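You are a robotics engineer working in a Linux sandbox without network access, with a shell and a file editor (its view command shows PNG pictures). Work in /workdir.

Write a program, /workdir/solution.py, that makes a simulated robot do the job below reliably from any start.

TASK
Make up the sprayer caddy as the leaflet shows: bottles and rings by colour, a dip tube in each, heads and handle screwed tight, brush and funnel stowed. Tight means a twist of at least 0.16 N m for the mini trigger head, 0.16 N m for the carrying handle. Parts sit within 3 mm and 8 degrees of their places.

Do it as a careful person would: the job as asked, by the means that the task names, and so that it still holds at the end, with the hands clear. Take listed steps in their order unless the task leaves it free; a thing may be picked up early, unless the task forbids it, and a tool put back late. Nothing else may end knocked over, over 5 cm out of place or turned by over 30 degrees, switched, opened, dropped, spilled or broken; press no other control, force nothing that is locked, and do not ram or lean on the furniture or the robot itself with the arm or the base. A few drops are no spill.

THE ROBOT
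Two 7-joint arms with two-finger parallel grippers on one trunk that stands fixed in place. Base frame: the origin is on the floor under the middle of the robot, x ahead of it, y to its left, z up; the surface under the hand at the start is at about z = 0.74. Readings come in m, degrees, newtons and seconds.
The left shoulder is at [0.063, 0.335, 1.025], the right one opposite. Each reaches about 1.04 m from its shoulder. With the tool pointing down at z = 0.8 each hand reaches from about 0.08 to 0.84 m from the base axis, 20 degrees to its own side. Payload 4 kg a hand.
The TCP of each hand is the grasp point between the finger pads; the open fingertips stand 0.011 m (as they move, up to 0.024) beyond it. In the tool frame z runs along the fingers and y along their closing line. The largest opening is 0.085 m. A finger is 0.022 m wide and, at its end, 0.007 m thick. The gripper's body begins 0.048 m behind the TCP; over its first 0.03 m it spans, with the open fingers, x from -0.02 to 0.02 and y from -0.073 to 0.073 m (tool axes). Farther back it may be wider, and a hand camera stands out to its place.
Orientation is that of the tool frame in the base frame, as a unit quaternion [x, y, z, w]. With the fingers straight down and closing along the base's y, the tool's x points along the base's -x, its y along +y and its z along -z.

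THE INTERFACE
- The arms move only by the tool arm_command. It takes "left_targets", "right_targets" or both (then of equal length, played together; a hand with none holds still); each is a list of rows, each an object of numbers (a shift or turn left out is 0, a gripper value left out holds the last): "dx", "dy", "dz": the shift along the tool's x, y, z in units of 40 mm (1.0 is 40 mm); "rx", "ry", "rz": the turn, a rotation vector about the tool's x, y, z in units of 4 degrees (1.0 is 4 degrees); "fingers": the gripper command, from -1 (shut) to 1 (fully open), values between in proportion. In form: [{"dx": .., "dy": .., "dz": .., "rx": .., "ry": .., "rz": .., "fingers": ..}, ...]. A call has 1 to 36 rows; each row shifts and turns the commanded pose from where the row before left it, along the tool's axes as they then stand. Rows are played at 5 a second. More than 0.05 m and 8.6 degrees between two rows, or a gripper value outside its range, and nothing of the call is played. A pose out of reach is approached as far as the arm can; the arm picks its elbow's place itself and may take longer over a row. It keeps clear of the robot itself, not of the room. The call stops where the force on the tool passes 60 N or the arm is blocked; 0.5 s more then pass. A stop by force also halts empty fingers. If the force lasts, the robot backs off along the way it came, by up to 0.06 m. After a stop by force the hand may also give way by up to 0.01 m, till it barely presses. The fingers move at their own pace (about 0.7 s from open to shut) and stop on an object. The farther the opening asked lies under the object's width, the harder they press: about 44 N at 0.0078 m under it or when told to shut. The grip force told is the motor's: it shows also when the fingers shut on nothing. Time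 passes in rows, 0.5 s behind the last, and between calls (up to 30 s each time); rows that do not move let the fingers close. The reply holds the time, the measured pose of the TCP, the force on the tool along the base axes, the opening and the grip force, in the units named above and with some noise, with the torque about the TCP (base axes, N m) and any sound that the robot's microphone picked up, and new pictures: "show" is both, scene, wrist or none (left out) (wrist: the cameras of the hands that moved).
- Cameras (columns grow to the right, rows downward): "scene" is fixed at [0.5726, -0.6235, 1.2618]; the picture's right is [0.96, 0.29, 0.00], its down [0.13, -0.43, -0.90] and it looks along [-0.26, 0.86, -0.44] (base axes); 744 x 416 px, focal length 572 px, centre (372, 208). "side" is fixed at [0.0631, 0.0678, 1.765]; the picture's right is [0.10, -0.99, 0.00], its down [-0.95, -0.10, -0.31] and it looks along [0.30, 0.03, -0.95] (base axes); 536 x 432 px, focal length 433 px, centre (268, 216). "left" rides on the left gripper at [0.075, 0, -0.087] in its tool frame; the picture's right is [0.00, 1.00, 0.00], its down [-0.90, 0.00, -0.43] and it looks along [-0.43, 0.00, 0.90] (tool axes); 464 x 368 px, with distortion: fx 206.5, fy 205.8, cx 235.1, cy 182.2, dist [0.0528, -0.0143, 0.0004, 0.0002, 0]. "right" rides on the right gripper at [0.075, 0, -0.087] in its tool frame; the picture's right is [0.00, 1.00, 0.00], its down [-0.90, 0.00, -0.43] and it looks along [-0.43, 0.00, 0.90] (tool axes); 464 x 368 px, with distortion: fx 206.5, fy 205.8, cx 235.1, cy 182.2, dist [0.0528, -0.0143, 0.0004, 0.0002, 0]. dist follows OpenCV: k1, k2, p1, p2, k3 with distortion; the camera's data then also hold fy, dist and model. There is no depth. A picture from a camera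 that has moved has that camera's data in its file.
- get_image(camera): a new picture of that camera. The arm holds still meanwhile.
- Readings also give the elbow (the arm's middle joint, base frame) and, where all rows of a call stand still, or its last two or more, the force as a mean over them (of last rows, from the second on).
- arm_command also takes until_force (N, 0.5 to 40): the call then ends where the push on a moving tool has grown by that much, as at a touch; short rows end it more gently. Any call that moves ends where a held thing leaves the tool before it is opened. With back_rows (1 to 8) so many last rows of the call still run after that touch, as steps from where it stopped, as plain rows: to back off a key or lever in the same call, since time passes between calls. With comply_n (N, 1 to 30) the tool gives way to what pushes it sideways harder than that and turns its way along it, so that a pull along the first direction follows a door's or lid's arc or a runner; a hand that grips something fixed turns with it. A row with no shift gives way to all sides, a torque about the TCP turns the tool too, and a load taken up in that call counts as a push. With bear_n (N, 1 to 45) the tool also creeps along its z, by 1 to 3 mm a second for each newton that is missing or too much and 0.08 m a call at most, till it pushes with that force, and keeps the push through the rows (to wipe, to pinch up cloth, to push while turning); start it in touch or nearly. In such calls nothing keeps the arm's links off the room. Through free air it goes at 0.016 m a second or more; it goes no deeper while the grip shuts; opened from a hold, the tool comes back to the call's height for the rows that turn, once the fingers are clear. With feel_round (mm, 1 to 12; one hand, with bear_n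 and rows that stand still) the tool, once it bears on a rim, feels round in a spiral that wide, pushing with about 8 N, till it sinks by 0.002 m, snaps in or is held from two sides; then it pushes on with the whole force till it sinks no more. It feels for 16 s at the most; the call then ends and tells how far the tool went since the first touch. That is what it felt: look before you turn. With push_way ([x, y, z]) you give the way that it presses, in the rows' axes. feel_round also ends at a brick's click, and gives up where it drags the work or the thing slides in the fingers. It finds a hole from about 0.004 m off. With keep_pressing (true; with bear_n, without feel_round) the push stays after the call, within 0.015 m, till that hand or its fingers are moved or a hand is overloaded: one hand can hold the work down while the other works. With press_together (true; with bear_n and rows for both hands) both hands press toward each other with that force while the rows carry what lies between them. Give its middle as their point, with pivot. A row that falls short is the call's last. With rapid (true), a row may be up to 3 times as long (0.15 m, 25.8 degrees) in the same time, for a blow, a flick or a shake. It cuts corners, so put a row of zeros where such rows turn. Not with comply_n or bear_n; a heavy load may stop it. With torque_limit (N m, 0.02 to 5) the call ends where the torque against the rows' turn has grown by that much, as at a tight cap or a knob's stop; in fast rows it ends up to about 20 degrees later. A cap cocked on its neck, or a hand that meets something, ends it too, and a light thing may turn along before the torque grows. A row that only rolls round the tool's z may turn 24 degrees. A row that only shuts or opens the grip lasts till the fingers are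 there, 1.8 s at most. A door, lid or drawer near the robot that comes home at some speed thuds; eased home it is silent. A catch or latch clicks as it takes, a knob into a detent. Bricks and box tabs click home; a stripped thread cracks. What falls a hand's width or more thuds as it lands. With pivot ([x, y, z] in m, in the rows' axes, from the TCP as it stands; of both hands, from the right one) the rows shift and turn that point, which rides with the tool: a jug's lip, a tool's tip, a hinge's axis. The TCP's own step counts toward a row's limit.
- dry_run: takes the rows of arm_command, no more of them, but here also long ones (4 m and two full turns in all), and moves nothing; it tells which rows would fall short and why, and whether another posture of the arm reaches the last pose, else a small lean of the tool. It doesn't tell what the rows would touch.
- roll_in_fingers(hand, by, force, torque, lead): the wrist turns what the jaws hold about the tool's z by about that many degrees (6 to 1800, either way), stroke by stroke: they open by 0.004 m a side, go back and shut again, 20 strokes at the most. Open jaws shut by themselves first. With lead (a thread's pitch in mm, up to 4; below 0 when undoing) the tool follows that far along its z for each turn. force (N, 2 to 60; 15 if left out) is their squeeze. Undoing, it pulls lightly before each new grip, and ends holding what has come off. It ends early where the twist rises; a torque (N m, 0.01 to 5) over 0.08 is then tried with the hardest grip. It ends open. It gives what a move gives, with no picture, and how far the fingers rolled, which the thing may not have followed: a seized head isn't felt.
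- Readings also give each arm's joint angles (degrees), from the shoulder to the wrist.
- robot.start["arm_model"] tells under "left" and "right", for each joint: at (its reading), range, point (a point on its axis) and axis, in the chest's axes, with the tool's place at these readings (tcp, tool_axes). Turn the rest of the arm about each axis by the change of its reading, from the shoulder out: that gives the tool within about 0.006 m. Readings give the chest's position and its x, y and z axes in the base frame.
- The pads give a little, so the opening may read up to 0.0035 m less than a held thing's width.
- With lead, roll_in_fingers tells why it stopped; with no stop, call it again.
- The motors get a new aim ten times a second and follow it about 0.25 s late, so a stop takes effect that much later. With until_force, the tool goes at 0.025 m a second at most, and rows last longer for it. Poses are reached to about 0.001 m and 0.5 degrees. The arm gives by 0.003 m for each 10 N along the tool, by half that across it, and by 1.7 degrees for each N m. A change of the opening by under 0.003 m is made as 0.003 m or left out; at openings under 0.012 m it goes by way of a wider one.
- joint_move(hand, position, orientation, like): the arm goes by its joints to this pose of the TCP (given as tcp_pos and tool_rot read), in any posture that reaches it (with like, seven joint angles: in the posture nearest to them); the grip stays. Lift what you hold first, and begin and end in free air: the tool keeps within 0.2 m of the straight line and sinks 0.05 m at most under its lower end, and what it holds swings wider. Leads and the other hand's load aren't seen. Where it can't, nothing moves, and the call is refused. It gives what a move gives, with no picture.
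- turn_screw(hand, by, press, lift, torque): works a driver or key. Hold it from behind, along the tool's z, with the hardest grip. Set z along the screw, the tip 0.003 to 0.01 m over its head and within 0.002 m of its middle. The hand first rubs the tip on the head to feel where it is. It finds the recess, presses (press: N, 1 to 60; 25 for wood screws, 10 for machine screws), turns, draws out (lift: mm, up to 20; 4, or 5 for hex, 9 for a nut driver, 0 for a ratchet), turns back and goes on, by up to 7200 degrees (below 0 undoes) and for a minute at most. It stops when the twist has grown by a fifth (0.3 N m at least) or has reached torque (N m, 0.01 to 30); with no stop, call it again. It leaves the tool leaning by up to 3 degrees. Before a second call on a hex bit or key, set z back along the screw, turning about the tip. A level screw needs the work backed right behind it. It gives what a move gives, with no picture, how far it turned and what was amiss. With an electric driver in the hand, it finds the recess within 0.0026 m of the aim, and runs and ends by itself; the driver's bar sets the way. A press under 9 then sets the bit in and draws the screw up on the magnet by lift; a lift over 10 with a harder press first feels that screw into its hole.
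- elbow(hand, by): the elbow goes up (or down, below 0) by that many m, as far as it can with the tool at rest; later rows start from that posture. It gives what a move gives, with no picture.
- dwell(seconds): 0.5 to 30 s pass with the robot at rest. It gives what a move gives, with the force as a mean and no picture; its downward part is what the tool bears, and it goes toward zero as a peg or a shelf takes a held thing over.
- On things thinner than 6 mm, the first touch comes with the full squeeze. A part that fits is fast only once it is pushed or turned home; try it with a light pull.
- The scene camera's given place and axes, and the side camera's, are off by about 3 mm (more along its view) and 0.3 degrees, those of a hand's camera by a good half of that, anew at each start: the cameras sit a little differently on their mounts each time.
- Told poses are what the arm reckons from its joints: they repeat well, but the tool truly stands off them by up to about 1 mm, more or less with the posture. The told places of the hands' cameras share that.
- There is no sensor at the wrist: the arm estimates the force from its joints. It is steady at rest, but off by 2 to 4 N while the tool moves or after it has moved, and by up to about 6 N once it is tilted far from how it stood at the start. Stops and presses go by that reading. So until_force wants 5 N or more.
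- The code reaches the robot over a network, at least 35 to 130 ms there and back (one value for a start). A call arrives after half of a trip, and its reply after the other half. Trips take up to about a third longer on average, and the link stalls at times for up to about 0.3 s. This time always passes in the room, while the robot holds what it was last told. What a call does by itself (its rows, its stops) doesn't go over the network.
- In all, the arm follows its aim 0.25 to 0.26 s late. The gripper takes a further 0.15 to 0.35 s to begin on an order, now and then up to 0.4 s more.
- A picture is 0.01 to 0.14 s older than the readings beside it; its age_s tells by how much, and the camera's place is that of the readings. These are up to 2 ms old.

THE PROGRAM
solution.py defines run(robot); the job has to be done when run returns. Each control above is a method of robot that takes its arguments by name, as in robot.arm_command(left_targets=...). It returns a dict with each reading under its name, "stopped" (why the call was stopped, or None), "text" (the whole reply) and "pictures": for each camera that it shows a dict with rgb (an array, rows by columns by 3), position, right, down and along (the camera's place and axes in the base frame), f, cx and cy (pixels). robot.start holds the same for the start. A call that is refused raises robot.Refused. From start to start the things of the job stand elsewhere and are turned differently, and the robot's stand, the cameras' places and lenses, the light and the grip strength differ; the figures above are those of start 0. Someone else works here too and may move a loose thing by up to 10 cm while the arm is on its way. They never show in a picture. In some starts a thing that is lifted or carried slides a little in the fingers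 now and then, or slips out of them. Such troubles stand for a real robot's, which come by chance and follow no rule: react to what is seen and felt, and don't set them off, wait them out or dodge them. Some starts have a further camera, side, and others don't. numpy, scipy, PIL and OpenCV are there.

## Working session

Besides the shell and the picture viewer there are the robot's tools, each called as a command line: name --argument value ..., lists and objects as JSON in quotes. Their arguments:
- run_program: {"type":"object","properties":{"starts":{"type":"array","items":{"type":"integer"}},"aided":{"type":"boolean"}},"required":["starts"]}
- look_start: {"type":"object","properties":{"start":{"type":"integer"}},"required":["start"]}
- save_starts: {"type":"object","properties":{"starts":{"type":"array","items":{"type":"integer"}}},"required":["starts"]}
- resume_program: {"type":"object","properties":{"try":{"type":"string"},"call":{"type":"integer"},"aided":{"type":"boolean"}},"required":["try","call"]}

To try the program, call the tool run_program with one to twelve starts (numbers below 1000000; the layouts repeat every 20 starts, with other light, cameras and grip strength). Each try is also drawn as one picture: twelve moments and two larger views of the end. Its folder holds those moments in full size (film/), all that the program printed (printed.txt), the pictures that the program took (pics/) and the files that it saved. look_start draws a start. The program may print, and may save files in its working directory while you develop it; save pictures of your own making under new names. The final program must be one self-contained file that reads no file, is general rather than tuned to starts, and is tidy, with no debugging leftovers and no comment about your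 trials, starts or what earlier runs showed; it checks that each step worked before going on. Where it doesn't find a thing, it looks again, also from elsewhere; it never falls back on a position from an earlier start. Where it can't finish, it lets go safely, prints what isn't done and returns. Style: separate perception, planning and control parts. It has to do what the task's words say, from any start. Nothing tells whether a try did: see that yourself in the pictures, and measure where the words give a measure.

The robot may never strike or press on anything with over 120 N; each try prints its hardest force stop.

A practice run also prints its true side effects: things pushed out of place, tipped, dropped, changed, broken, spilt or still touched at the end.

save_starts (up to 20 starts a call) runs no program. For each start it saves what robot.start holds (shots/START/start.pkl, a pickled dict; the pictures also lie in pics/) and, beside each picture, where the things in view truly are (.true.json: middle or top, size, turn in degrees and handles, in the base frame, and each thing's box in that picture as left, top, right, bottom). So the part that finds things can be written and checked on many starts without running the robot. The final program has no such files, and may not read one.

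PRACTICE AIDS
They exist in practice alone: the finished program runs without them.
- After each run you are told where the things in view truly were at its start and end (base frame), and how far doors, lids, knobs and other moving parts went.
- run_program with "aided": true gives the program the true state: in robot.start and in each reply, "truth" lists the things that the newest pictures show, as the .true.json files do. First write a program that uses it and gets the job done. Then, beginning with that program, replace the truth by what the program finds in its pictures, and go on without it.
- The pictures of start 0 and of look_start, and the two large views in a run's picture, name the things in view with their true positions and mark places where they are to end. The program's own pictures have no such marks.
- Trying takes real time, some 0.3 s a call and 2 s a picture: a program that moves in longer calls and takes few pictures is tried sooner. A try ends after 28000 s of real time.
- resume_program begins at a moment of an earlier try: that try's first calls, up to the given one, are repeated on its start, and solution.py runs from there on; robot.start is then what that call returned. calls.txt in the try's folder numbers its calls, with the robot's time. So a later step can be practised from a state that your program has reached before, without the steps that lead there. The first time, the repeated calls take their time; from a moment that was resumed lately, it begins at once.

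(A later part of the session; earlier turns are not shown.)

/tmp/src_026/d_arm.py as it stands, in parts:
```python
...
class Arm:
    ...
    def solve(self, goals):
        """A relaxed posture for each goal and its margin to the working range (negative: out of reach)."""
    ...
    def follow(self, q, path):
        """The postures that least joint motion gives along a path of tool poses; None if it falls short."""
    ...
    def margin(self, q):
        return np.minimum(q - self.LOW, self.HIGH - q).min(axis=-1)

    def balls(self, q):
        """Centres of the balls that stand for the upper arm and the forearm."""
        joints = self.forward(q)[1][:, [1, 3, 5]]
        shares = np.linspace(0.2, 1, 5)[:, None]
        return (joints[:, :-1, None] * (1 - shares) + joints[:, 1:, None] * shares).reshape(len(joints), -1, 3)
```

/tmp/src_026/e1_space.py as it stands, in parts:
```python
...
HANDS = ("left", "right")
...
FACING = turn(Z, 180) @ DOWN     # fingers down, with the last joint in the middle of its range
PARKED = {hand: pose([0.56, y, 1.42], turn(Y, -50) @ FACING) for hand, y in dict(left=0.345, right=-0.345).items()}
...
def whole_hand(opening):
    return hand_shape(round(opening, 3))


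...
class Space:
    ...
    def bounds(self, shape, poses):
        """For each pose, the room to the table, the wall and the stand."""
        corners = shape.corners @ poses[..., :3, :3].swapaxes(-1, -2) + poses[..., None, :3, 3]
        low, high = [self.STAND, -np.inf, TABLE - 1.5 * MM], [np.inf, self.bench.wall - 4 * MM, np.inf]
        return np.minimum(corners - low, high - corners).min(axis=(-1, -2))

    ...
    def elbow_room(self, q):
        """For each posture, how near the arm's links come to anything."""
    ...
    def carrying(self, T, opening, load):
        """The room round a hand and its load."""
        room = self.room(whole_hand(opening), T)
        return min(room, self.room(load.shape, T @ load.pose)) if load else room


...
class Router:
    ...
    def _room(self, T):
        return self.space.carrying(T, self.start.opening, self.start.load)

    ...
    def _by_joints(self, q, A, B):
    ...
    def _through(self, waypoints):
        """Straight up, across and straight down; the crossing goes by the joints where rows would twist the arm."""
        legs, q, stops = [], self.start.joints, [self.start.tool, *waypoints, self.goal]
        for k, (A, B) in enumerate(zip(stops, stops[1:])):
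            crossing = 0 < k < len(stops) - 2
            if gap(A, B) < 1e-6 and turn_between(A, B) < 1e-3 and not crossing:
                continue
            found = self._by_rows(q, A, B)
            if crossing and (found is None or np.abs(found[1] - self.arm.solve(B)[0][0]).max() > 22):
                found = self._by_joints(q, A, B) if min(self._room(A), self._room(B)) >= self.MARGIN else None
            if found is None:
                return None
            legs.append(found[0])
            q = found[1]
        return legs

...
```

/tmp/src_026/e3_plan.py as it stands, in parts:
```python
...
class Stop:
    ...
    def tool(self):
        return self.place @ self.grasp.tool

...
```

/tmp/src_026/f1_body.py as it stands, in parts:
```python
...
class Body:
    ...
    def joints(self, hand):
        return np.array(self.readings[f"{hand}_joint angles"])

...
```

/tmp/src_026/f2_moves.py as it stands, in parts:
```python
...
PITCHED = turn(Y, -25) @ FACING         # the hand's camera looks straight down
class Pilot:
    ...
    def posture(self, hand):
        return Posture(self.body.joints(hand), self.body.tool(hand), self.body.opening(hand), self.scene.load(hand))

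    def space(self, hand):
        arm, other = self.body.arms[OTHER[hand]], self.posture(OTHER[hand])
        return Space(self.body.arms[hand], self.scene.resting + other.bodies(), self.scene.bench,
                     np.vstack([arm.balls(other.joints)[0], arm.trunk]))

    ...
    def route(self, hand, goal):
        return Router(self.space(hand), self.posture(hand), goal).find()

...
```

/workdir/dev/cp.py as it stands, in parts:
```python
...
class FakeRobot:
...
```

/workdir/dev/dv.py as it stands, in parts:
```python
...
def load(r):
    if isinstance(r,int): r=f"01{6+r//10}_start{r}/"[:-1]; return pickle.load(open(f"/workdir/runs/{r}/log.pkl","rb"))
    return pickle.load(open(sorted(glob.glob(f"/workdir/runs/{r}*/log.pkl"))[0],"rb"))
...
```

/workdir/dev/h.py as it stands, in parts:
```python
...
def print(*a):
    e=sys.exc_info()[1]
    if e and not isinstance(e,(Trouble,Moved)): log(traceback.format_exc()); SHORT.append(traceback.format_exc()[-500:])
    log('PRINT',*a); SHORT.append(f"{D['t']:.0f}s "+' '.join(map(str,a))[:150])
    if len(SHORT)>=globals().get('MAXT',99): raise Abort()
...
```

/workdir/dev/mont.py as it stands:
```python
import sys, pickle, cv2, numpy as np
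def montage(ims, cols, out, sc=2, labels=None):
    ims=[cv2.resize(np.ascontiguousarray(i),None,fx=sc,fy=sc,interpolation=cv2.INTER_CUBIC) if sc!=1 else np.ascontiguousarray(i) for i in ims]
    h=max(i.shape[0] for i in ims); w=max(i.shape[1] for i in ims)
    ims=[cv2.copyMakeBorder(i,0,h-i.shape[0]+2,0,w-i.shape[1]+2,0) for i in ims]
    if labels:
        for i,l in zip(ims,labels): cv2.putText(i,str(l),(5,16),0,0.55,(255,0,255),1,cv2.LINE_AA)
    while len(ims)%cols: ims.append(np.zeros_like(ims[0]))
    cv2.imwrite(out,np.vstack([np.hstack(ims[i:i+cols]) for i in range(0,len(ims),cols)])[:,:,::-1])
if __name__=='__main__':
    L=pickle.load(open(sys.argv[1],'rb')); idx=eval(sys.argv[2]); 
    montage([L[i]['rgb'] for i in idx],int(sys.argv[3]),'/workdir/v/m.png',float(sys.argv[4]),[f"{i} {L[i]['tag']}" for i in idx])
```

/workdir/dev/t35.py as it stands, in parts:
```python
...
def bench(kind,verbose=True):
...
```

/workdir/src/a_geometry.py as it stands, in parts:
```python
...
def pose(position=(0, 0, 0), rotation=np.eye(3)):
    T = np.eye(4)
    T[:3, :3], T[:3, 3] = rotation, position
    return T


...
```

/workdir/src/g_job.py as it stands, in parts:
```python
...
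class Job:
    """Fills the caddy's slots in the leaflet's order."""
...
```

```bash
cd /workdir; cat src/c3_scene.py; cat dev/cp.py dev/h.py
```

```text
# ======================================================================================
# Perception: what is on the table, kept up to date
# ======================================================================================

FIXED = ("unseen", "neighbours", "leaflet")
PERCHES = dict(tube=10 * MM, brush=8 * MM, funnel=8 * MM, head=11 * MM)      # heights in the rack or on a peg
SURE = (0.7, 0.4, 0.25), (0.3, 0.8, 0.5)      # how well (mm, degrees) the pose in the hand of a part that stood is known
UNSURE = (1.2, 0.4, 1.0), (0.7, 3.0, 1.5)     # and that of one that lay, was handed over or has slid


@dataclass
class Bench:
    """The limits of the table top."""
    wall: float             # the y of the wall on the left
    edge: float = None      # the x of the near edge, if that has been seen

    @property
    def bears_from(self):
        """The x from which on the table is sure to be there."""
        return self.edge or 0.33

    @property
    def corners(self):
        return [self.edge or 0.21, -0.32], [0.92, self.wall]


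@dataclass
class Hold:
    """What is known of a part's pose in the hand from the way it was taken."""
    pose: np.ndarray
    spread: tuple
    tolerance: float = 3.0      # pixels by which the part may be off in the next picture without having slid
    taps: int = 0               # tries at the slot's mouth that have missed with this hold
    LEAST_SUPPORT = 0.42


def upright(T, height):
    return pose([*T[:2, 3], height], swing(T[:3, 2], Z) @ T[:3, :3])


def is_at(T, seat, tolerance):
    return gap(T, seat) < tolerance and angle_between(T[:3, 2], Z) < 7


def settle(thing):
    """Puts a thing back on what it rests on, so that errors of height and tilt do not add up from fit to fit."""
    floors = [TABLE + height for height in (0, PERCHES.get(thing.kind, 0)) if abs(thing.pose[2, 3] - TABLE - height) < 4 * MM]
    if floors and angle_between(thing.pose[:3, 2], Z) < 4 and thing.kind != "funnel":
        thing.pose = upright(thing.pose, floors[0])
    else:
        thing.pose = shifted(thing.pose, max(0, TABLE - carry(thing.pose, thing.shape.corners)[:, 2].min()) * Z)
    return thing


class Scene:
    """The things that are known, and how far the caddy has been made up."""

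    def __init__(self, bench):
        self.bench = bench
        self.things = [make("unseen", pose([0, 0, TABLE]))]
        self.last_seen = []     # things that are no longer where they were
        self.slots = [Slot(kind, pocket) for kind in FITS for pocket in (POCKETS if kind in ("bottle", *ON_BOTTLE) else [None])]

    def one(self, kind):
        return next((thing for thing in self.things if thing.kind == kind), None)

    def others(self, *things):
        return [thing for thing in self.things if thing not in things]

    def load(self, hand):
        return next((thing for thing in self.things if thing.hand == hand), None)

    @property
    def seated(self):
        return [slot.part for slot in self.slots if slot.part]

    @property
    def resting(self):
        return [thing for thing in self.things if not thing.hand]

    def loose(self, kind, colour=None):
        return [thing for thing in self.others(*self.seated) if (thing.kind, thing.colour) == (kind, colour)]

    def slot(self, kind, pocket):
        return next(slot for slot in self.slots if (slot.kind, slot.pocket) == (kind, pocket))

    def stack(self, slot):
        """The parts in the slot's pocket."""
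        return [other.part for other in self.slots if other.pocket == slot.pocket and other.part]

    def area(self, centre=(0.5, 0.1), reach=1.0):
        """The corners of the part of the table that lies round a point."""
        return np.clip(np.array(centre)[:2] + [[-reach], [reach]], *self.bench.corners)

    def tiles(self):
        """Nine areas that cover the table between them."""
        low, high = self.area()
        return [self.area(low + (high - low) * share, 0.16) for share in itertools.product((1 / 6, 1 / 2, 5 / 6), repeat=2)]

    def seat(self, slot):
        """The pose of a part that has just been set into the slot."""
        return self.one("caddy").pose @ pose([*slot.spot, slot.height])

    def reseat(self):
        """Lets the parts in the caddy follow it."""
        for slot in self.slots:
            if slot.part:
                slot.part.pose = self.seat(slot) @ pose(-slot.sunk * Z, turn(Z, slot.spin))

    def made_up(self, place):
        """The caddy together with what has been put in, as one thing."""
        parts = [(slot.kind, slot.colour, (*slot.spot, slot.height - slot.sunk), slot.spin)
                 for slot in self.slots if slot.part]
        return Thing("caddy", made_up_shape(tuple(parts)), place)

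    def put_in(self, slot, part, place):
        slot.part, slot.wound, part.hand = part, 0.0, None
        slot.spin = heading((invert(self.seat(slot)) @ place)[:3, 0])
        if slot.kind == "bottle":
            slot.spin -= wrap(slot.spin, 90)
        self.reseat()

    def lose(self, thing):
        """Forgets a thing's place; the parts in the caddy go with it."""
        self.things = self.others(thing, *self.seated * (thing.kind == "caddy"))
        self.last_seen.append(thing)

    def vacate(self, slot):
        """Notes that the slot's part is not where it was put."""
        self.lose(slot.part)
        slot.part, slot.done = None, False

    def add(self, thing):
        """Takes in a thing that has been found. One that stands on a thread of its kind may have caught, so it stays there."""
        self.things.append(settle(make(thing.kind, thing.pose, thing.colour)))
        if thing.kind == "caddy":
            self.things += self.seated
            self.reseat()
        elif thing.kind == "rack" and not self.one("neighbours"):
            self.things.append(make("neighbours", thing.pose))
        for slot in self.slots if self.one("caddy") else ():
            if slot.fit.thread and slot.kind == thing.kind and not slot.part and is_at(thing.pose, self.seat(slot), 7 * MM):
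                self.put_in(slot, self.things[-1], thing.pose)

    def usual_places(self, kind):
        rack = self.one("rack")
        places = np.array([rack.pose @ pose(np.array(place) * MM) for place in RACK_PLACES.get(kind, []) if rack])
        return places[is_vacant(make(kind, np.eye(4)), places, self.things)] if len(places) else []

    def find(self, views, kind, colour=None, area=None, fallen=False):
        """Searches the views for one more thing of a kind, and adds it if the sighting that is returned is credible.

        A fallen thing may have come to rest on others, at any angle, or in one of its own slots.
        """
        thing = self.made_up(np.eye(4)) if kind == "caddy" else make(kind, np.eye(4), colour)
        guesses, floors = list(self.usual_places(kind)), [TABLE + 4 * MM * (kind == "head")]
        if fallen and self.one("caddy"):
            floors += [TABLE + height for height in (0.035, 0.06, 0.085, 0.11)]
            guesses += [self.seat(slot) for slot in self.slots if (slot.kind, slot.colour, slot.part) == (kind, colour, None)]
        for place in self.usual_places(kind) if kind != "funnel" else ():
            sighting = examine(Evidence(views, self.things), thing.at(place), (3, 3, 0.7), 0.01)
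            if sighting.credible:
                break
        else:
            sighting = search(views, self.things, thing, self.area() if area is None else area, floors, guesses, fallen)
        if sighting.credible:
            self.add(sighting.thing)
        return sighting

    def recheck(self, thing, views, near):
        """Tells whether a resting thing may still be there. Good views of it, or a clear shift, correct its pose."""
        if thing.kind == "caddy":
            self.reseat()
        evidence = Evidence(views, self.others(thing))
        trusted = near and (stands(thing) or len(views) > 1)
        sighting = examine(evidence, thing.at(thing.pose), *freedom(thing))
        in_sight = sighting.in_sight or sighting.edges > 100
        if in_sight and (sighting.support < 0.62 or (trusted and thing.kind == "head")):
            sighting = polish(evidence, sighting, *freedom(thing), tries=2 * (sighting.support < 0.62))
        has_shifted = np.linalg.norm((sighting.thing.centre - thing.centre)[:2]) > 5 * MM
        if sighting.credible and (trusted or has_shifted):
            thing.pose = sighting.thing.pose
            settle(thing)
            self.reseat()
        return sighting.credible or not in_sight or (sighting.support > 0.44 and not has_shifted)

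    def review(self, views, focus, reach=0.05):
        """Fits the things round a point anew and glances at the others; those that have gone are lost and returned."""
        gone = []
        for thing in self.others(*self.seated):
            if thing.hand or thing.kind in FIXED:
                continue
            near = thing.shape.distance(carry(invert(thing.pose), [focus]))[0] <= reach
            if not near:
                if len(views) > 1 or thing.kind in ("tube", "brush") or not views[0].covers(*views[0].project(thing.centre), 10):
                    continue
                match, seen = Evidence(views, self.others(thing)).match(thing, thing.pose[None])
                if seen[0] < 0.4 or match[0] > -0.25:
                    continue
            if not self.recheck(thing, views, near):
                gone.append(thing)
        for thing in gone:
            self.lose(thing)
        return gone

    def measure_load(self, part, view, hold):
        """Fits a held part in its hand. It is near the pose in which it was taken, unless it has slid since."""
        evidence = Evidence([view], self.others(part))
        down = np.abs(view.tools[part.hand][2, :3]) * [1, 0, 1]
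        pinch = (fingertip(view.openings[part.hand]) - 5 * MM) * Z

        def refit(T, shift=(2, 0.5, 2), tilt=(0.7, 3, 1), blurs=(2, 1.3, 0.9, 0.7)):
            return examine(evidence, part.at(T, part.hand), shift, tilt, pinch, blurs)

        best = examine(evidence, part.at(hold.pose, part.hand), *hold.spread, blurs=(2, 1.3, 0.9, 0.7))
        slid = refit(part.pose, np.hypot(0.5, 4 * down), (0.7, 10, 1), (3, 2, 1.3, 0.9, 0.7))
        if best.support < 0.6 or view.shift(part, (slid if slid.quality > best.quality + 0.04 else best).thing) > hold.tolerance:
            starts = np.array([shifted(turned(part.pose, Y, angle, pinch), 4.5 * MM * way)
                               for angle in range(-72, 73, 4) for way in (0 * X, X, -X, Z, -Z, 2.2 * down)])
            rough = [refit(T, blurs=(2.5, 1.2)) for T in starts[np.argsort(-evidence.match(part, starts)[0])[:70]]]
            starts = [option.thing.pose for option in sorted(rough, key=lambda option: -option.weight)]
            slid = max([slid] + [refit(T) for T in distinct(part, starts, 2.5 * MM, 5)],
                       key=lambda option: option.weight - 0.06 * best.edges * ramp(view.shift(part, option.thing), 2.5, 5))
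            shift = view.shift(part, slid.thing)
            if shift > hold.tolerance and slid.weight > best.weight + best.edges * np.interp(shift, [2.5, 5], [-0.02, 0.06]):
                best, hold.pose, hold.spread = slid, slid.thing.pose, UNSURE
        if best.support > Hold.LEAST_SUPPORT:
            part.pose, hold.tolerance = best.thing.pose, 1.6
        return best

    def measure_offered(self, part, views):
        """Fits a held part as the other hand's camera sees it, and returns that sighting."""
        evidence, spread = Evidence(views, self.others(part)), (3, min(6, np.degrees(0.004 / part.shape.radius)))
        sighting = examine(evidence, part.at(part.pose, part.hand), *spread, blurs=(4, 3, 2, 1.3, 0.9, 0.7))
        return polish(evidence, sighting, *spread, tries=2 + 5 * (sighting.support < 0.65))

    def aim(self, slot, views):
        """The slot's seat as the views show it. A bottle has play in its pocket, and so has the tube in the bottle."""
        self.reseat()
        seat = self.seat(slot)
        if slot.kind in ON_BOTTLE:
            stack = self.stack(slot)
            unknowns = [Unknown(part, (1.0, 1.0, 0.7), (0.01, 0.01, 1.5)) for part in stack]
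            fit_edges(unknowns, views, self.things, blurs=(2, 1.3, 0.9, 0.7))
            shares = [dict(bottle=1.0, ring=0.5, tube=2.0)[part.kind] for part in stack]
            seat[:2, 3] = np.average([part.pose[:2, 3] for part in stack], axis=0, weights=shares)
            self.reseat()
        return seat

    def has_risen(self, slot, view, rise):
        """Whether the view shows the ring under a slot so much higher than it should sit."""
        ring, evidence = self.slot("ring", slot.pocket).part, Evidence([view], self.others(*self.resting))
        low, high = (evidence.match(ring, shifted(ring.pose, height * Z)[None])[0][0] for height in (0, rise))
        return high > low

    def inspect(self, slot, views):
        """Tells whether the slot's part is seen where it belongs. Of a screwed part, it also measures the spin."""
        self.reseat()
        part, evidence = slot.part, Evidence(views, self.others(slot.part))
        spread = (1.5, 1.5, 2), (1.5, 1.5, 8 if slot.fit.thread else 2)
        sighting = examine(evidence, part.at(part.pose), *spread)
        if slot.fit.thread and sighting.support < 0.55:
            sighting = max((examine(evidence, part.at(part.pose @ spin), *spread) for spin in spins(0)), key=lambda s: s.support)
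        found = sighting.thing.pose
        if slot.fit.thread and sighting.credible:
            slot.spin = heading((invert(self.seat(slot)) @ found)[:3, 0])
            self.reseat()
        return sighting.support > 0.45 and is_at(found, part.pose, 4 * MM)
from dv import *
class FakeRobot:
    Refused=Exception
    def __init__(s,start): s.start=start
def load_cp(run,call):
    cp=pickle.load(open(sorted(glob.glob(f'/workdir/runs/{run}*/cp/{call}.pkl'))[0],'rb')); j=Job(FakeRobot(cp['start'])); sc=j.scene
    sc.bench=Bench(cp['wall'],cp.get('edge')); sc.things=[make(k,P,c) for k,P,c,h in cp['things']]; j.body.mounts=cp['mounts']
    for x,(i,spin,done) in zip(sc.slots,cp['slots']): x.part=None if i is None else sc.things[i]; x.spin=spin; x.done=done; x.wound=x.fit.winding*done
    return j
def load_views(run,want,fixed=False):
    out={}; f=open(sorted(glob.glob(f'/workdir/runs/{run}*/views.pkl'))[0],'rb')
    while True:
        try: i,cam,pic,png,mount,tools,openings,col,things=pickle.load(f)
        except EOFError: return out
        if i in want and cam in HANDS or fixed and cam not in HANDS:
            v=View(dict(pic,rgb=cv2.imdecode(png,1)),mount,cam if cam in HANDS else None,tools,openings,col); v.things=[make(k,P,c).at(P,h) for k,P,c,h in things]; out[i if cam in HANDS else cam]=v
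def sd(st): return st and (f"{st.hand} tilt {angle_between(st.tool[:3,2],-Z):.0f} w{st.grasp.width/MM:.0f} at {st.tool[:3,3]} cost {st.cost:.2f}" if isinstance(st,Stop) else f"meet {st.taker} {st.cost:.2f}")
# ---- development harness ----
import sys,time,pickle,os,traceback,builtins,resource
np.set_printoptions(precision=4,suppress=True,linewidth=200,legacy='1.25')
D=dict(calls=0,pics=0,t=0,job=None,truth=[],n=0); LOG=open('log.txt','w',buffering=1); VIEWS=open('views.pkl','wb'); T0=time.time()
def log(*a): builtins.print(f"{D['t']:.0f}s c{D['calls']} u{time.process_time():.0f}",*a,file=LOG)
SHORT=[]
class Abort(BaseException): pass
def print(*a):
    e=sys.exc_info()[1]
    if e and not isinstance(e,(Trouble,Moved)): log(traceback.format_exc()); SHORT.append(traceback.format_exc()[-500:])
    log('PRINT',*a); SHORT.append(f"{D['t']:.0f}s "+' '.join(map(str,a))[:150])
    if len(SHORT)>=globals().get('MAXT',99): raise Abort()
class Proxy:
    def __init__(s,r): s.r=r; s.start=r.start; s.Refused=r.Refused
    def __getattr__(s,n):
        def f(**k):
            try: r=getattr(s.r,n)(**k)
            except s.Refused as e: log('REFUSED',n,str(e)[:200]); raise
            finally: D['calls']+=1
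            D['t']=r.get('time_s',D['t'])
            if r.get('truth'): t=r['truth']; D['truth']=t['things'] if isinstance(t,dict) else t
            if n=='get_image': D['pics']+=1
            else:
                h=k.get('hand') or ('left' if 'left_targets' in k else 'right'); rows=k.get(h+'_targets',[])
                extra=[l[:160] for l in r['text'].split('\n') if not l.startswith(('left_','right_','chest','time_s')) and not any(w in l for w in('joints allow','stops so far','hardest press of'))]
                log('   .',n[:5],h[0],len(rows),{a:b for a,b in k.items() if a in('until_force','bear_n','torque_limit')} or '',np.array(r[h+'_tcp_pos']),'F',r[h+'_force'],'Mz',r[h+'_torque'][2],'w',r[h+'_opening'],r[h+'_grasp_force'],'q',np.round(r[h+'_joint angles']).astype(int),*extra)
            return r
        return f
def dump_things(): return [(t.kind,t.pose.copy(),t.colour,t.hand) for t in D['job'].scene.things]
def picture(tag,view,things,others):
    os.makedirs('ov',exist_ok=True); t=things[0]; c=carry(view.placed(t),t.shape.centre); u,d=view.project(c); r=max(28,min(200,1.5*t.shape.radius*view.focal[0]/max(d,.03))); k=300/(2*r)
    im=cv2.warpAffine(view.rgb,np.array([[k,0,150-k*u[0]],[0,k,150-k*u[1]]]),(300,300),flags=cv2.INTER_CUBIC)
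    for t in things:
        for p in visible_edges(view,t,others,step=max(1.5,5/k))[1]: cv2.circle(im,tuple(np.round(((p-u)*k+150)*16).astype(int)),12,(255,0,255),-1,cv2.LINE_AA,4)
    D['n']+=1; cv2.putText(im,f"{D['n']} {tag}",(3,14),0,.45,(255,255,0),1); cv2.imwrite(f"ov/{D['n']:03d}.jpg",im[...,::-1]); return f"ov{D['n']}"
def wrap_method(cls,name,after=None,before=None):
    f=getattr(cls,name)
    def g(self,*a,**k):
        b=before(self,*a,**k) if before else None
        r=f(self,*a,**k)
        if after: after(self,r,b,*a,**k)
        return r
    setattr(cls,name,g)
def dp(A,B): return f"d{((B[:3,3]-A[:3,3])*1000).round(1)} r{np.degrees(rotation_vector(B[:3,:3]@A[:3,:3].T)).round(1)}"
def terr(thing,P):
    c=carry(P,thing.shape.centre); k=[t for t in D['truth'] if thing.kind in t['name'] and (not thing.colour or thing.colour in t['name'])]
    k=min(k,key=lambda t:np.linalg.norm(np.array(t['centre'])-c),default=None)
    return '' if k is None or np.linalg.norm(k['centre']-c)>.05 else f"truth-est {((k['centre']-c)*1000).round(1)} tilt {k.get('tilt')}"
def sg(s): return f"m{s.match:.2f} s{s.support:.2f}"
def _view(self,r,b,camera,pic):
    r.index=D['pics']; pickle.dump((r.index,camera,{k:v for k,v in pic.items() if k!='rgb'},cv2.imencode('.png',r.rgb)[1],self.mounts.get(camera,np.eye(4)),r.tools,r.openings,r.table_colour,dump_things() if D['job'] else []),VIEWS); VIEWS.flush()
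wrap_method(Body,'view',_view)
wrap_method(Body,'calibrate',lambda s,r,b,h,v:log('calib',h,(r[:3,3]*1000).round(2)))
_search=search
def search(views,known,thing,*a,**k):
    r=_search(views,known,thing,*a,**k); v=min(views,key=lambda v:np.linalg.norm(v.project(r.thing.centre)[0]-[232,150])+1e3*(v.hand is None))
    log('search',r.thing.name,sg(r),r.credible,r.thing.centre,f'tilt {angle_between(r.thing.pose[:3,2],Z):.0f}',terr(r.thing,r.thing.pose),picture('find '+sg(r),v,[r.thing],known)); return r
_examine=examine
def examine(*a,**k): D['last']=r=_examine(*a,**k); return r
_polish=polish
def polish(*a,**k): D['last']=r=_polish(*a,**k); return r
wrap_method(Scene,'recheck',lambda s,r,b,t,v,near:log(' recheck',t.name,r,sg(D['last']),dp(b,t.pose),terr(t,t.pose),f'v{v[-1].index}',picture('re '+sg(D['last']),v[-1],[t],s.things) if (not r or t is D.get('target')) else ''),lambda s,t,v,near:t.pose.copy())
wrap_method(Scene,'measure_load',lambda s,r,b,t,v,h:log(' load',t.name,sg(r),dp(b[0],r.thing.pose),(t.pose[:3,3]*1000).round(1),terr(t,v.placed(t)),f'v{v.index}','SLID'*(h.pose is not b[0]),f'px{v.shift(t.at(b[1],t.hand),t):.1f}',picture('load '+sg(r),v,[r.thing],s.others(t))),lambda s,t,v,h:(h.pose,t.pose.copy()))
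wrap_method(Scene,'measure_offered',lambda s,r,b,t,v:log(' offered',t.name,sg(r),dp(t.pose,r.thing.pose),f'v{v[-1].index}',picture('offer '+sg(r),v[-1],[r.thing],s.others(t))))
wrap_method(Scene,'aim',lambda s,r,b,slot,v:log(' aim',r[:3,3],dp(s.seat(slot),r),v and picture('aim',v[-1],[x.part for x in s.slots[::-1] if x.pocket==slot.pocket and x.part and slot.kind in ON_BOTTLE] or [s.one('caddy')],s.things)))
wrap_method(Scene,'inspect',lambda s,r,b,slot,v:log(' inspect',slot.name,r,sg(D['last']),dp(slot.part.pose,D['last'].thing.pose),terr(slot.part,slot.part.pose),f'v{v[-1].index}',picture('insp '+sg(D['last']),v[-1],[D['last'].thing],s.others(slot.part))))
wrap_method(Hands,'put_away',None,lambda s,p:log('PUTAWAY',p.name))
wrap_method(Hands,'retighten',None,lambda s,slot:log('RETIGHTEN',slot.name))
def sd(st): return f"{st.hand} tilt {angle_between(st.tool[:3,2],-Z):.0f} w{st.grasp.width/MM:.0f} at {st.tool[:3,3]} cost {st.cost:.2f} open {st.opening:.3f} rise {st.rise:.3f}"
wrap_method(Hands,'take',None,lambda s,p,st,lr:(D.update(target=p),log('TAKE',p.name,sd(st),lr)))
wrap_method(Hands,'hand_over',None,lambda s,p,m:log('HANDOVER',p.name,m.taker,m.place[:3,3],f'{m.cost:.2f}'))
wrap_method(Hands,'set_down',None,lambda s,p,st:log('SETDOWN',p.name,sd(st)))
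wrap_method(Hands,'fit',lambda s,r,b,p,slot,st:(log('DONE',slot.name),checkpoint()),lambda s,p,slot,st:log('FIT',slot.name,sd(st)))
wrap_method(Hands,'press_in',lambda s,r,b,p,slot,st:log(' in:',slot.kind,r,'calls',D['calls']-b,dp(st.tool,s.body.tool(st.hand)),'seat',st.place[:3,3]),lambda *a:D['calls'])
wrap_method(Hands,'tighten',lambda s,r,b,slot,*a:log(' tight',slot.kind,f'from {b:.0f} turned {b-slot.spin:.0f} spin {wrap(slot.spin):.0f}'),lambda s,slot,*a:slot.spin)
wrap_method(Hands,'wind',lambda s,r,b,slot,h,*a,**k:log(f'  wind {slot.wound:.1f} twist {s.body.twist(h)} w{s.body.opening(h)}'))
wrap_method(Body,'track',None,lambda s,h,g,*a:log('    . off',((s.tool(h)[:3,3]-g[:3,3])*1000).round(1)) if gap(s.tool(h),g)>.0012 else 0)
wrap_method(Job,'hunt',lambda s,r,b,*a:log('HUNT',*a,s.wanted(*a)))
def checkpoint():
    j=D['job']; sc=j.scene; os.makedirs('cp',exist_ok=True)
    pickle.dump(dict(things=dump_things(),slots=[(sc.things.index(x.part) if x.part else None,x.spin,x.done) for x in sc.slots],wall=sc.bench.wall,edge=sc.bench.edge,mounts=j.body.mounts,colours=j.body.table_colours,start={k:v for k,v in D['start'].items() if k not in('pictures','truth')},calls=D['calls']),open(f"cp/{D['calls']}.pkl",'wb')); log('CHECKPOINT',D['calls'])
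wrap_method(Job,'survey',lambda s,r,b:(log('SURVEYED wall',s.scene.bench,len(s.scene.things)),checkpoint()))
def run(robot):
    cv2.setNumThreads(1); p=Proxy(robot); D['start']=robot.start; cp=None
    if RESUME:
        cp=pickle.load(open(f'/workdir/runs/{RESUME[0]}/cp/{RESUME[1]}.pkl','rb')); D['start']=p.start=cp['start']; D['calls']=cp['calls']
    try:
        D['job']=j=Job(p)
        if cp:
            j.body.readings=robot.start; j.body.aims={h:j.body.tool(h) for h in HANDS}; sc=j.scene; sc.bench=Bench(cp['wall'],cp.get('edge')); sc.things=[make(k,P,c) for k,P,c,h in cp['things']]; j.body.mounts=cp['mounts']; j.body.table_colours=cp['colours']; j.survey=lambda:None
            for x,(i,spin,done) in zip(sc.slots,cp['slots']): x.part=None if i is None else sc.things[i]; x.spin=spin; x.done=done; x.wound=x.fit.winding*done
        if 'ONLY0' in globals(): globals()['ONLY']=ONLY0(j)
        for x in j.scene.slots:
            if not ONLY(x): x.failures=99
        if 'setup' in globals(): setup(j)
        j.run()
    except Abort: pass
    except Exception: log(traceback.format_exc()); SHORT.append(traceback.format_exc()[-900:])
    builtins.print('\n'.join(SHORT[-14:]),f"\nsim {D['t']:.0f} cpu {time.process_time():.0f} real {time.time()-T0:.0f} calls {D['calls']} mem {resource.getrusage(0).ru_maxrss//1024}")
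```

```bash
cd /workdir/dev; cat dv.py; ls ../shots; cat > t50.py <<'E'
from cp import *
import sys,time
N=int(sys.argv[1])
st=pickle.load(open(f'/workdir/shots/{N}/start.pkl','rb'))
j=Job(FakeRobot(st)); p=j.pilot
print('wall',j.scene.bench.wall)
for h in HANDS:
    sp=p.space(h); po=p.posture(h); print(h,po.tool[:3,3],po.joints,'room',sp.carrying(po.tool,po.opening,None),'elbow',sp.elbow_room([po.joints]),'margin',sp.arm.margin(po.joints), 'bounds',sp.bounds(whole_hand(po.opening),po.tool))
    print(' balls',sp.arm.balls(po.joints)[0].round(3))
E
python3 t50.py 23; head -30 ../runs/029_start23/log.txt | cut -c1-220
```

```text
"""development helpers for perception"""
import os; os.environ["OMP_NUM_THREADS"]=os.environ["OPENBLAS_NUM_THREADS"]="1"
import sys,pickle,glob,time,os
sys.path.insert(0,'/workdir/dev')
for f in [f[9:] for f in sorted(glob.glob('/workdir/src/*.py'))]: exec(compile(open('/workdir/'+f).read(),'/workdir/'+f,'exec'))
from mont import montage
np.set_printoptions(precision=3,suppress=True,linewidth=170)
def load(r):
    if isinstance(r,int): r=f"01{6+r//10}_start{r}/"[:-1]; return pickle.load(open(f"/workdir/runs/{r}/log.pkl","rb"))
    return pickle.load(open(sorted(glob.glob(f"/workdir/runs/{r}*/log.pkl"))[0],"rb"))
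def mkview(p,mount=None):
    st=p['state']; tools={h:pose(st[h+'_tcp_pos'],Rotation.from_quat(st[h+'_tool_rot']).as_matrix()) for h in('left','right')}
    return View(p,np.eye(4) if mount is None else mount,p['cam'] if p['cam'] in tools else None,tools,{h:st[h+'_opening'] for h in tools})
def overlay(view,things,others=(),sc=3,around=None,half=None,size=None):
    im=cv2.resize(view.rgb,None,fx=sc,fy=sc,interpolation=cv2.INTER_CUBIC); allp=[]
    for t in things:
        _,px,_,_,_=visible_edges(view,t,list(things)+list(others),step=1.5); allp.append(px)
        for u in px: cv2.circle(im,tuple(np.round(((u+.5)*sc-.5)*16).astype(int)),10,(255,0,255),-1,cv2.LINE_AA,4)
    if around is not None:
        c,d=view.project(np.array(around)); r=half*view.focal[0]/d*sc; c=(c+.5)*sc-.5; k=size/(2*r)
        im=cv2.warpAffine(im,np.array([[k,0,size/2-k*c[0]],[0,k,size/2-k*c[1]]]),(size,size),flags=cv2.INTER_AREA if k<1 else cv2.INTER_LINEAR)
    return im
def closeup(view,thing,others=(),size=300,pad=1.15):
    c=carry(view.placed(thing),thing.shape.centre); half=thing.shape.radius*pad
    d=view.project(c)[1]; sc=max(1,min(8,int(np.ceil(size/(2*half*view.focal[0]/max(d,.02))))))
    return overlay(view,[thing],others,sc,c,half,size)
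def truths(L):
    T={}
    for p in L:
        t=p['start'].get('truth') if p['tag']=='start' else p.get('truth')
        t=(t['things'] if isinstance(t,dict) else t) or []
        for k in t: T[(k['name'],tuple(k['centre']))]=k
    return list(T.values())
def calib(views):
    h=views[0].hand
    th=Thing('fingers',pads_shape(views[0].openings[h]),np.eye(4),hand=h)
    u=Unknown(th,2.0,0.02,pivot=[0.075,0,-0.087]); fit_edges([u],views,blurs=(4,3,2,1.3,.9,.7))
    C=invert(views[0].tools[h])@views[0].pose
    return invert(C)@invert(th.pose)@C,u
def true_things(L):
    out=[]
    for k in truths(L):
        n=k['name']; c=n.split()[0]
        if k['tilt']>3: continue
        T=pose([*k['centre'][:2],k['foot_top_z'][0]],turn(Z,k['yaw']))
        if 'caddy' in n: out.append(Thing('caddy',SH('caddy'),T))
        elif 'bottle' in n: out.append(Thing('bottle',SH('bottle',c),T,c))
        elif 'ring' in n: out.append(Thing('ring',SH('ring',c),T,c))
        elif 'tube' in n: out.append(Thing('tube',SH('tube'),T))
        elif 'brush' in n: out.append(Thing('brush',SH('brush'),T))
        elif 'funnel' in n: out.append(Thing('funnel',SH('funnel'),T))
    return out
@lru_cache(maxsize=None)
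def SH(k,*a): return shape_of(k,*a)
def st(L,c):
    S=L[0]['start']
    if c not in S['pictures']: return None
    p=dict(S['pictures'][c]); p['cam']=c; p['state']=S; return mkview(p)
def survey_views(s,idx=(1,2,3,4,5,6,12,13),fixed=True):
    L=load(s); M={'left':calib([mkview(L[i]) for i in (3,5)])[0],'right':calib([mkview(L[i]) for i in (4,12)])[0]}
    V=[mkview(L[i],M[L[i]['cam']]) for i in idx]
    return L,V,[v for v in (st(L,'scene'),st(L,'side')) if v],M
0
1
10
11
12
13
14
15
16
17
18
19
2
20
21
22
23
24
25
26
27
28
29
3
30
31
32
33
34
35
36
37
38
39
4
5
6
7
8
9
wall 0.45882548
left [0.463 0.365 1.013] [  43.    25.    69.9   96.7  -24.2   75.4 -148.6] room 0.01347730454422802 elbow [0.028] margin 17.400000000000006 bounds 0.01347730454422802
 balls [[0.091 0.309 1.1  ]
 [0.118 0.285 1.176]
 [0.146 0.261 1.252]
 [0.173 0.236 1.328]
 [0.2   0.212 1.403]
 [0.253 0.243 1.387]
 [0.305 0.273 1.371]
 [0.358 0.304 1.355]
 [0.41  0.335 1.339]
 [0.463 0.365 1.322]]
right [ 0.374 -0.047  1.086] [ 35.3  15.4  -8.9  81.3   2.4  83.4 135.8] room 0.02 elbow [0.176] margin 28.599999999999994 bounds 0.14568016843966314
 balls [[ 0.081 -0.322  1.106]
 [ 0.099 -0.309  1.187]
 [ 0.117 -0.296  1.268]
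 [ 0.135 -0.283  1.349]
 [ 0.154 -0.27   1.431]
 [ 0.197 -0.226  1.423]
 [ 0.241 -0.182  1.416]
 [ 0.285 -0.137  1.409]
 [ 0.329 -0.093  1.402]
 [ 0.373 -0.048  1.395]]
6s c1 u1    . arm_c r 24  [ 0.56   -0.345   1.4203] F [-0.8, -2.5, 0.6] Mz -0.07 w 0.0852 0.0 q [ 1  0  5 57 -3 73  3]
6s c2 u1    . arm_c l 1  [0.4631 0.365  1.0129] F [0.0, -0.1, -0.6] Mz 0.02 w 0.0852 0.0 q [  43   25   70   97  -24   75 -149]
6s c2 u19 PRINT Trouble: no free route for the left hand.
26s c3 u19    . arm_c l 2  [0.4631 0.365  1.0129] F [0.2, -0.4, -0.3] Mz 0.02 w 0.0852 0.1 q [  43   25   70   97  -24   75 -149]
27s c4 u19    . arm_c r 2  [ 0.5593 -0.3454  1.4205] F [-1.2, -2.1, 0.7] Mz -0.07 w 0.0852 0.0 q [ 1  0  5 57 -3 73  3]
28s c5 u20    . arm_c l 1  [0.4631 0.365  1.0129] F [0.2, -0.3, -0.4] Mz 0.02 w 0.0852 0.1 q [  43   25   70   97  -24   75 -149]
28s c5 u40 PRINT Trouble: no free route for the left hand.
49s c6 u40    . arm_c l 2  [0.4631 0.365  1.0129] F [-0.1, -0.4, -0.5] Mz 0.05 w 0.0852 0.0 q [  43   25   70   97  -24   75 -149]
50s c7 u40    . arm_c r 2  [ 0.5593 -0.3454  1.4205] F [-1.3, -2.1, 0.7] Mz -0.07 w 0.0852 0.0 q [ 1  0  5 57 -3 73  3]
51s c8 u40    . arm_c l 1  [0.4631 0.365  1.0129] F [0.2, -0.4, -0.6] Mz 0.04 w 0.0852 0.0 q [  43   25   70   97  -24   75 -149]
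51s c8 u60 PRINT Trouble: no free route for the left hand.
72s c9 u60    . arm_c l 2  [0.4631 0.365  1.0129] F [0.2, -0.4, -0.4] Mz 0.07 w 0.0852 0.2 q [  43   25   70   97  -24   75 -149]
73s c10 u60    . arm_c r 2  [ 0.5593 -0.3454  1.4205] F [-1.3, -2.0, 0.6] Mz -0.09 w 0.0852 0.1 q [ 1  0  5 57 -3 73  3]
74s c11 u60    . arm_c l 1  [0.4631 0.365  1.0129] F [0.2, -0.5, -0.7] Mz 0.05 w 0.0852 0.1 q [  43   25   70   97  -24   75 -149]
74s c11 u77 PRINT Trouble: no free route for the left hand.
92s c12 u77    . arm_c l 2  [0.4631 0.365  1.0129] F [0.1, -0.4, -0.4] Mz 0.06 w 0.0852 0.1 q [  43   25   70   97  -24   75 -149]
93s c13 u77    . arm_c r 2  [ 0.5593 -0.3454  1.4206] F [-1.3, -1.9, 0.9] Mz -0.1 w 0.0852 0.1 q [ 1  0  5 57 -3 73  3]
94s c14 u77    . arm_c l 1  [0.4631 0.365  1.0129] F [0.0, -0.6, -0.7] Mz 0.05 w 0.0852 0.0 q [  43   25   70   97  -24   75 -149]
94s c14 u94 PRINT Trouble: no free route for the left hand.
112s c15 u94    . arm_c l 2  [0.4631 0.365  1.0129] F [0.0, -0.5, -0.4] Mz 0.07 w 0.0852 0.1 q [  43   25   70   97  -24   75 -149]
113s c16 u94    . arm_c r 2  [ 0.5593 -0.3454  1.4205] F [-1.2, -1.9, 0.9] Mz -0.09 w 0.0852 0.1 q [ 1  0  5 57 -3 73  3]
113s c17 u94    . arm_c l 1  [0.4631 0.365  1.0129] F [0.4, -0.7, -0.6] Mz 0.07 w 0.0852 0.1 q [  43   25   70   97  -24   75 -149]
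113s c17 u111 PRINT Trouble: no free route for the left hand.
132s c18 u111    . arm_c l 2  [0.4631 0.365  1.0129] F [0.1, -0.9, -0.5] Mz 0.07 w 0.0852 0.1 q [  43   25   70   97  -24   75 -149]
133s c19 u111    . arm_c r 2  [ 0.5593 -0.3453  1.4206] F [-1.3, -1.7, 0.8] Mz -0.13 w 0.0852 0.1 q [ 1  0  5 57 -3 73  3]
134s c20 u111    . arm_c l 1  [0.4631 0.365  1.0129] F [0.1, -0.7, -0.4] Mz 0.08 w 0.0852 0.1 q [  43   25   70   97  -24   75 -149]
134s c20 u130 PRINT Trouble: no free route for the left hand.
153s c21 u130    . arm_c l 2  [0.4631 0.365  1.0129] F [0.3, -0.7, -0.4] Mz 0.05 w 0.0852 0.1 q [  43   25   70   97  -24   75 -149]
154s c22 u130    . arm_c r 2  [ 0.5593 -0.3454  1.4205] F [-1.2, -1.7, 1.0] Mz -0.12 w 0.0852 0.0 q [ 1  0  5 57 -3 73  3]
154s c23 u130    . arm_c l 1  [0.4631 0.365  1.0129] F [0.2, -0.5, -0.4] Mz 0.05 w 0.0852 0.0 q [  43   25   70   97  -24   75 -149]
```

```bash
cd /workdir; cp -r src /tmp/src_029; python3 - <<'E'
f='src/e1_space.py'; s=open(f).read()
old=s[s.index('            if crossing and (found is None or np.abs'):s.index('            if found is None:\n                return None\n            legs.append')]
new='''            if crossing and (found is None or np.abs(found[1] - self.arm.solve(B)[0][0]).max() > 22):
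                for_now = found if k < len(stops) - 3 else None       # a later crossing can still untwist the arm
                found = min(self._room(A), self._room(B)) >= self.MARGIN and self._by_joints(q, A, B) or for_now
'''
s=s.replace(old,new); open(f,'w').write(s)
E
cd dev; cat > t51.py <<'E'
from cp import *
import sys,time
for N in eval(sys.argv[1]):
    st=pickle.load(open(f'/workdir/shots/{N}/start.pkl','rb'))
    j=Job(FakeRobot(st)); p=j.pilot; b=j.body; b.readings=dict(st)
    out=[]
    def go(h,T):
        t=time.time(); legs=p.route(h,T)
        out.append(f"{h[0]}:{legs and ''.join('J' if l.joints is not None else 'r' for l in legs)}({time.time()-t:.1f})")
        if legs is None: return
        q=b.joints(h)
        for l in legs: q=l.joints if l.joints is not None else b.arms[h].follow(q,l.poses)[-1]
        b.readings[h+'_joint angles']=q; b.readings[h+'_tcp_pos']=T[:3,3]; b.readings[h+'_tool_rot']=Rotation.from_matrix(T[:3,:3]).as_quat()
    q0=b.joints('left'); 
    go('right',PARKED['right']); left=min(.33,j.scene.bench.wall-.1)
    for *pl,R in [(0.375, left, 1.02, FACING), (0.49, left, 1.0, PITCHED), (0.49, 0.18, 1.0, PITCHED), (0.375, 0.18, 1.02, FACING)]: go('left',pose(pl,R))
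    go('left',PARKED['left'])
    print(N,f'{j.scene.bench.wall:.3f}',np.array(st['left_tcp_pos']),q0.round(),*out,flush=True)
E
python3 t51.py "range(40)"
```

```text
0 0.479 [0.499 0.398 1.007] [  29.   27.   58.   90.  -24.   76. -148.] r:J(0.1) l:rJ(0.2) l:r(0.0) l:r(0.0) l:r(0.0) l:r(0.0)
1 0.483 [0.481 0.401 1.014] [  28.   23.   55.   92.  -20.   75. -150.] r:J(0.0) l:rJ(0.2) l:r(0.0) l:r(0.0) l:r(0.0) l:r(0.0)
2 0.536 [0.521 0.247 1.03 ] [-28.  41. -74.  79.  39.  88. 137.] r:J(0.0) l:J(0.1) l:r(0.0) l:r(0.0) l:r(0.0) l:r(0.0)
3 0.460 [0.538 0.315 1.005] [  34.   31.   53.   83.  -25.   78. -160.] r:J(0.0) l:None(0.5) l:None(0.5) l:J(0.0) l:r(0.0) l:r(0.0)
4 0.460 [0.465 0.281 1.097] [-13.  15. -26.  82.   7.  85. 167.] r:J(0.0) l:r(0.0) l:r(0.0) l:r(0.0) l:r(0.0) l:r(0.0)
5 0.460 [0.46  0.289 1.067] [-23.  17. -39.  87.  11.  80. 163.] r:J(0.1) l:r(0.0) l:r(0.0) l:r(0.0) l:J(0.0) l:r(0.0)
6 0.478 [0.481 0.254 1.073] [-25.  24. -54.  81.  19.  84. 152.] r:J(0.0) l:J(0.1) l:r(0.0) l:r(0.0) l:r(0.0) l:r(0.0)
7 0.459 [0.522 0.348 1.069] [  36.   30.   67.   78.  -28.   89. -153.] r:J(0.0) l:None(0.5) l:None(0.5) l:J(0.1) l:r(0.0) l:r(0.0)
8 0.460 [0.495 0.223 1.035] [-11.  24. -38.  83.  15.  78. 152.] r:J(0.0) l:r(0.0) l:r(0.0) l:r(0.0) l:r(0.0) l:r(0.0)
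9 0.460 [0.499 0.216 1.033] [ -8.  24. -35.  83.  14.  77. 153.] r:J(0.0) l:r(0.0) l:r(0.0) l:r(0.0) l:r(0.0) l:r(0.0)
10 0.460 [0.464 0.283 1.07 ] [-11.  15. -23.  86.   6.  80. 168.] r:J(0.0) l:r(0.0) l:r(0.0) l:r(0.0) l:r(0.0) l:r(0.0)
11 0.458 [0.463 0.286 1.053] [  57.   25.   76.   91.  -25.   83. -159.] r:J(0.1) l:J(0.0) l:r(0.0) l:r(0.0) l:r(0.0) l:r(0.0)
12 0.460 [0.49  0.233 1.067] [ -4.  20. -24.  80.   8.  81. 160.] r:J(0.1) l:J(0.0) l:r(0.0) l:r(0.0) l:r(0.0) l:r(0.0)
13 0.460 [0.481 0.252 1.075] [ -4.  18. -21.  81.   6.  82. 164.] r:J(0.1) l:r(0.0) l:r(0.0) l:r(0.0) l:r(0.0) l:r(0.0)
14 0.460 [0.488 0.239 1.012] [-15.  24. -39.  88.  15.  73. 154.] r:J(0.0) l:r(0.0) l:r(0.0) l:r(0.0) l:r(0.0) l:r(0.0)
15 0.460 [0.471 0.271 1.032] [-18.  19. -36.  90.  12.  75. 160.] r:J(0.0) l:r(0.0) l:r(0.0) l:r(0.0) l:r(0.0) l:r(0.0)
16 0.504 [0.545 0.422 0.999] [  22.   35.   57.   81.  -29.   80. -144.] r:J(0.0) l:rJ(0.2) l:r(0.0) l:r(0.0) l:r(0.0) l:r(0.0)
17 0.462 [0.504 0.202 1.044] [-15.  30. -52.  79.  24.  82. 144.] r:J(0.0) l:r(0.0) l:r(0.0) l:J(0.0) l:r(0.0) l:r(0.0)
18 0.460 [0.492 0.23  1.038] [ -8.  22. -30.  84.  11.  77. 157.] r:r(0.0) l:r(0.0) l:r(0.0) l:r(0.0) l:r(0.0) l:r(0.0)
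19 0.475 [0.488 0.393 1.079] [  32.   24.   62.   82.  -21.   87. -151.] r:J(0.0) l:rJ(0.2) l:r(0.0) l:r(0.0) l:r(0.0) l:r(0.0)
20 0.460 [0.519 0.376 1.086] [  28.   26.   56.   75.  -22.   90. -154.] r:J(0.0) l:rJ(0.2) l:r(0.0) l:r(0.0) l:r(0.0) l:r(0.0)
21 0.463 [0.561 0.381 0.999] [  22.   34.   49.   78.  -25.   79. -153.] r:r(0.0) l:rrJ(0.2) l:r(0.0) l:r(0.0) l:r(0.0) l:r(0.0)
22 0.533 [0.455 0.297 1.055] [-42.  27. -72.  89.  26.  83. 149.] r:J(0.1) l:J(0.1) l:r(0.0) l:r(0.0) l:r(0.0) l:r(0.0)
23 0.459 [0.463 0.365 1.013] [  43.   25.   70.   97.  -24.   75. -149.] r:r(0.0) l:None(0.5) l:None(0.5) l:None(0.5) l:None(0.5) l:None(0.5)
24 0.460 [0.467 0.277 1.073] [-22.  18. -41.  84.  12.  82. 161.] r:r(0.0) l:r(0.0) l:r(0.0) l:r(0.0) l:J(0.0) l:r(0.0)
25 0.470 [0.492 0.23  1.01 ] [-19.  28. -50.  87.  22.  75. 147.] r:J(0.0) l:r(0.0) l:r(0.0) l:J(0.0) l:r(0.0) l:r(0.0)
26 0.460 [0.53  0.355 1.049] [  29.   28.   54.   79.  -22.   84. -157.] r:J(0.0) l:Jr(0.3) l:r(0.0) l:r(0.0) l:r(0.0) l:r(0.0)
27 0.460 [0.486 0.244 1.011] [ -8.  21. -27.  89.  10.  72. 159.] r:J(0.0) l:r(0.0) l:r(0.0) l:r(0.0) l:r(0.0) l:r(0.0)
28 0.468 [0.476 0.263 1.083] [-24.  21. -49.  81.  16.  85. 156.] r:J(0.0) l:r(0.0) l:r(0.0) l:J(0.0) l:r(0.0) l:r(0.0)
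29 0.460 [0.489 0.238 1.053] [-15.  23. -40.  82.  15.  80. 154.] r:J(0.1) l:r(0.0) l:r(0.0) l:r(0.0) l:r(0.0) l:r(0.0)
30 0.468 [0.48  0.255 1.038] [-22.  23. -47.  87.  17.  78. 154.] r:J(0.1) l:r(0.0) l:r(0.0) l:J(0.0) l:r(0.0) l:r(0.0)
31 0.460 [0.496 0.222 1.003] [ -9.  25. -34.  87.  14.  72. 153.] r:J(0.1) l:r(0.0) l:r(0.0) l:r(0.0) l:r(0.0) l:r(0.0)
32 0.460 [0.543 0.315 0.996] [  30.   30.   47.   83.  -22.   76. -162.] r:J(0.0) l:None(0.5) l:None(0.5) l:J(0.0) l:r(0.0) l:r(0.0)
33 0.460 [0.494 0.225 1.056] [ -6.  22. -30.  81.  11.  80. 157.] r:J(0.0) l:J(0.0) l:r(0.0) l:r(0.0) l:r(0.0) l:r(0.0)
34 0.460 [0.423 0.179 1.079] [  2.  13. -26.  87.   6.  81. 151.] r:J(0.0) l:r(0.0) l:r(0.0) l:r(0.0) l:r(0.0) l:r(0.0)
35 0.460 [0.468 0.274 1.068] [-11.  16. -26.  85.   7.  80. 166.] r:J(0.1) l:J(0.0) l:r(0.0) l:r(0.0) l:r(0.0) l:r(0.0)
36 0.565 [0.438 0.323 1.044] [-52.  30. -81.  94.  30.  82. 147.] r:J(0.0) l:J(0.1) l:r(0.0) l:r(0.0) l:r(0.0) l:r(0.0)
37 0.460 [0.48  0.255 1.028] [ -7.  19. -24.  88.   8.  74. 162.] r:J(0.1) l:r(0.0) l:r(0.0) l:r(0.0) l:r(0.0) l:r(0.0)
38 0.460 [0.496 0.223 1.023] [-12.  25. -38.  85.  16.  76. 152.] r:J(0.0) l:r(0.0) l:r(0.0) l:r(0.0) l:r(0.0) l:r(0.0)
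39 0.569 [0.514 0.487 1.054] [   4.   26.   38.   76.  -16.   84. -147.] r:r(0.0) l:rJ(0.1) l:r(0.0) l:r(0.0) l:r(0.0) l:r(0.0)
```

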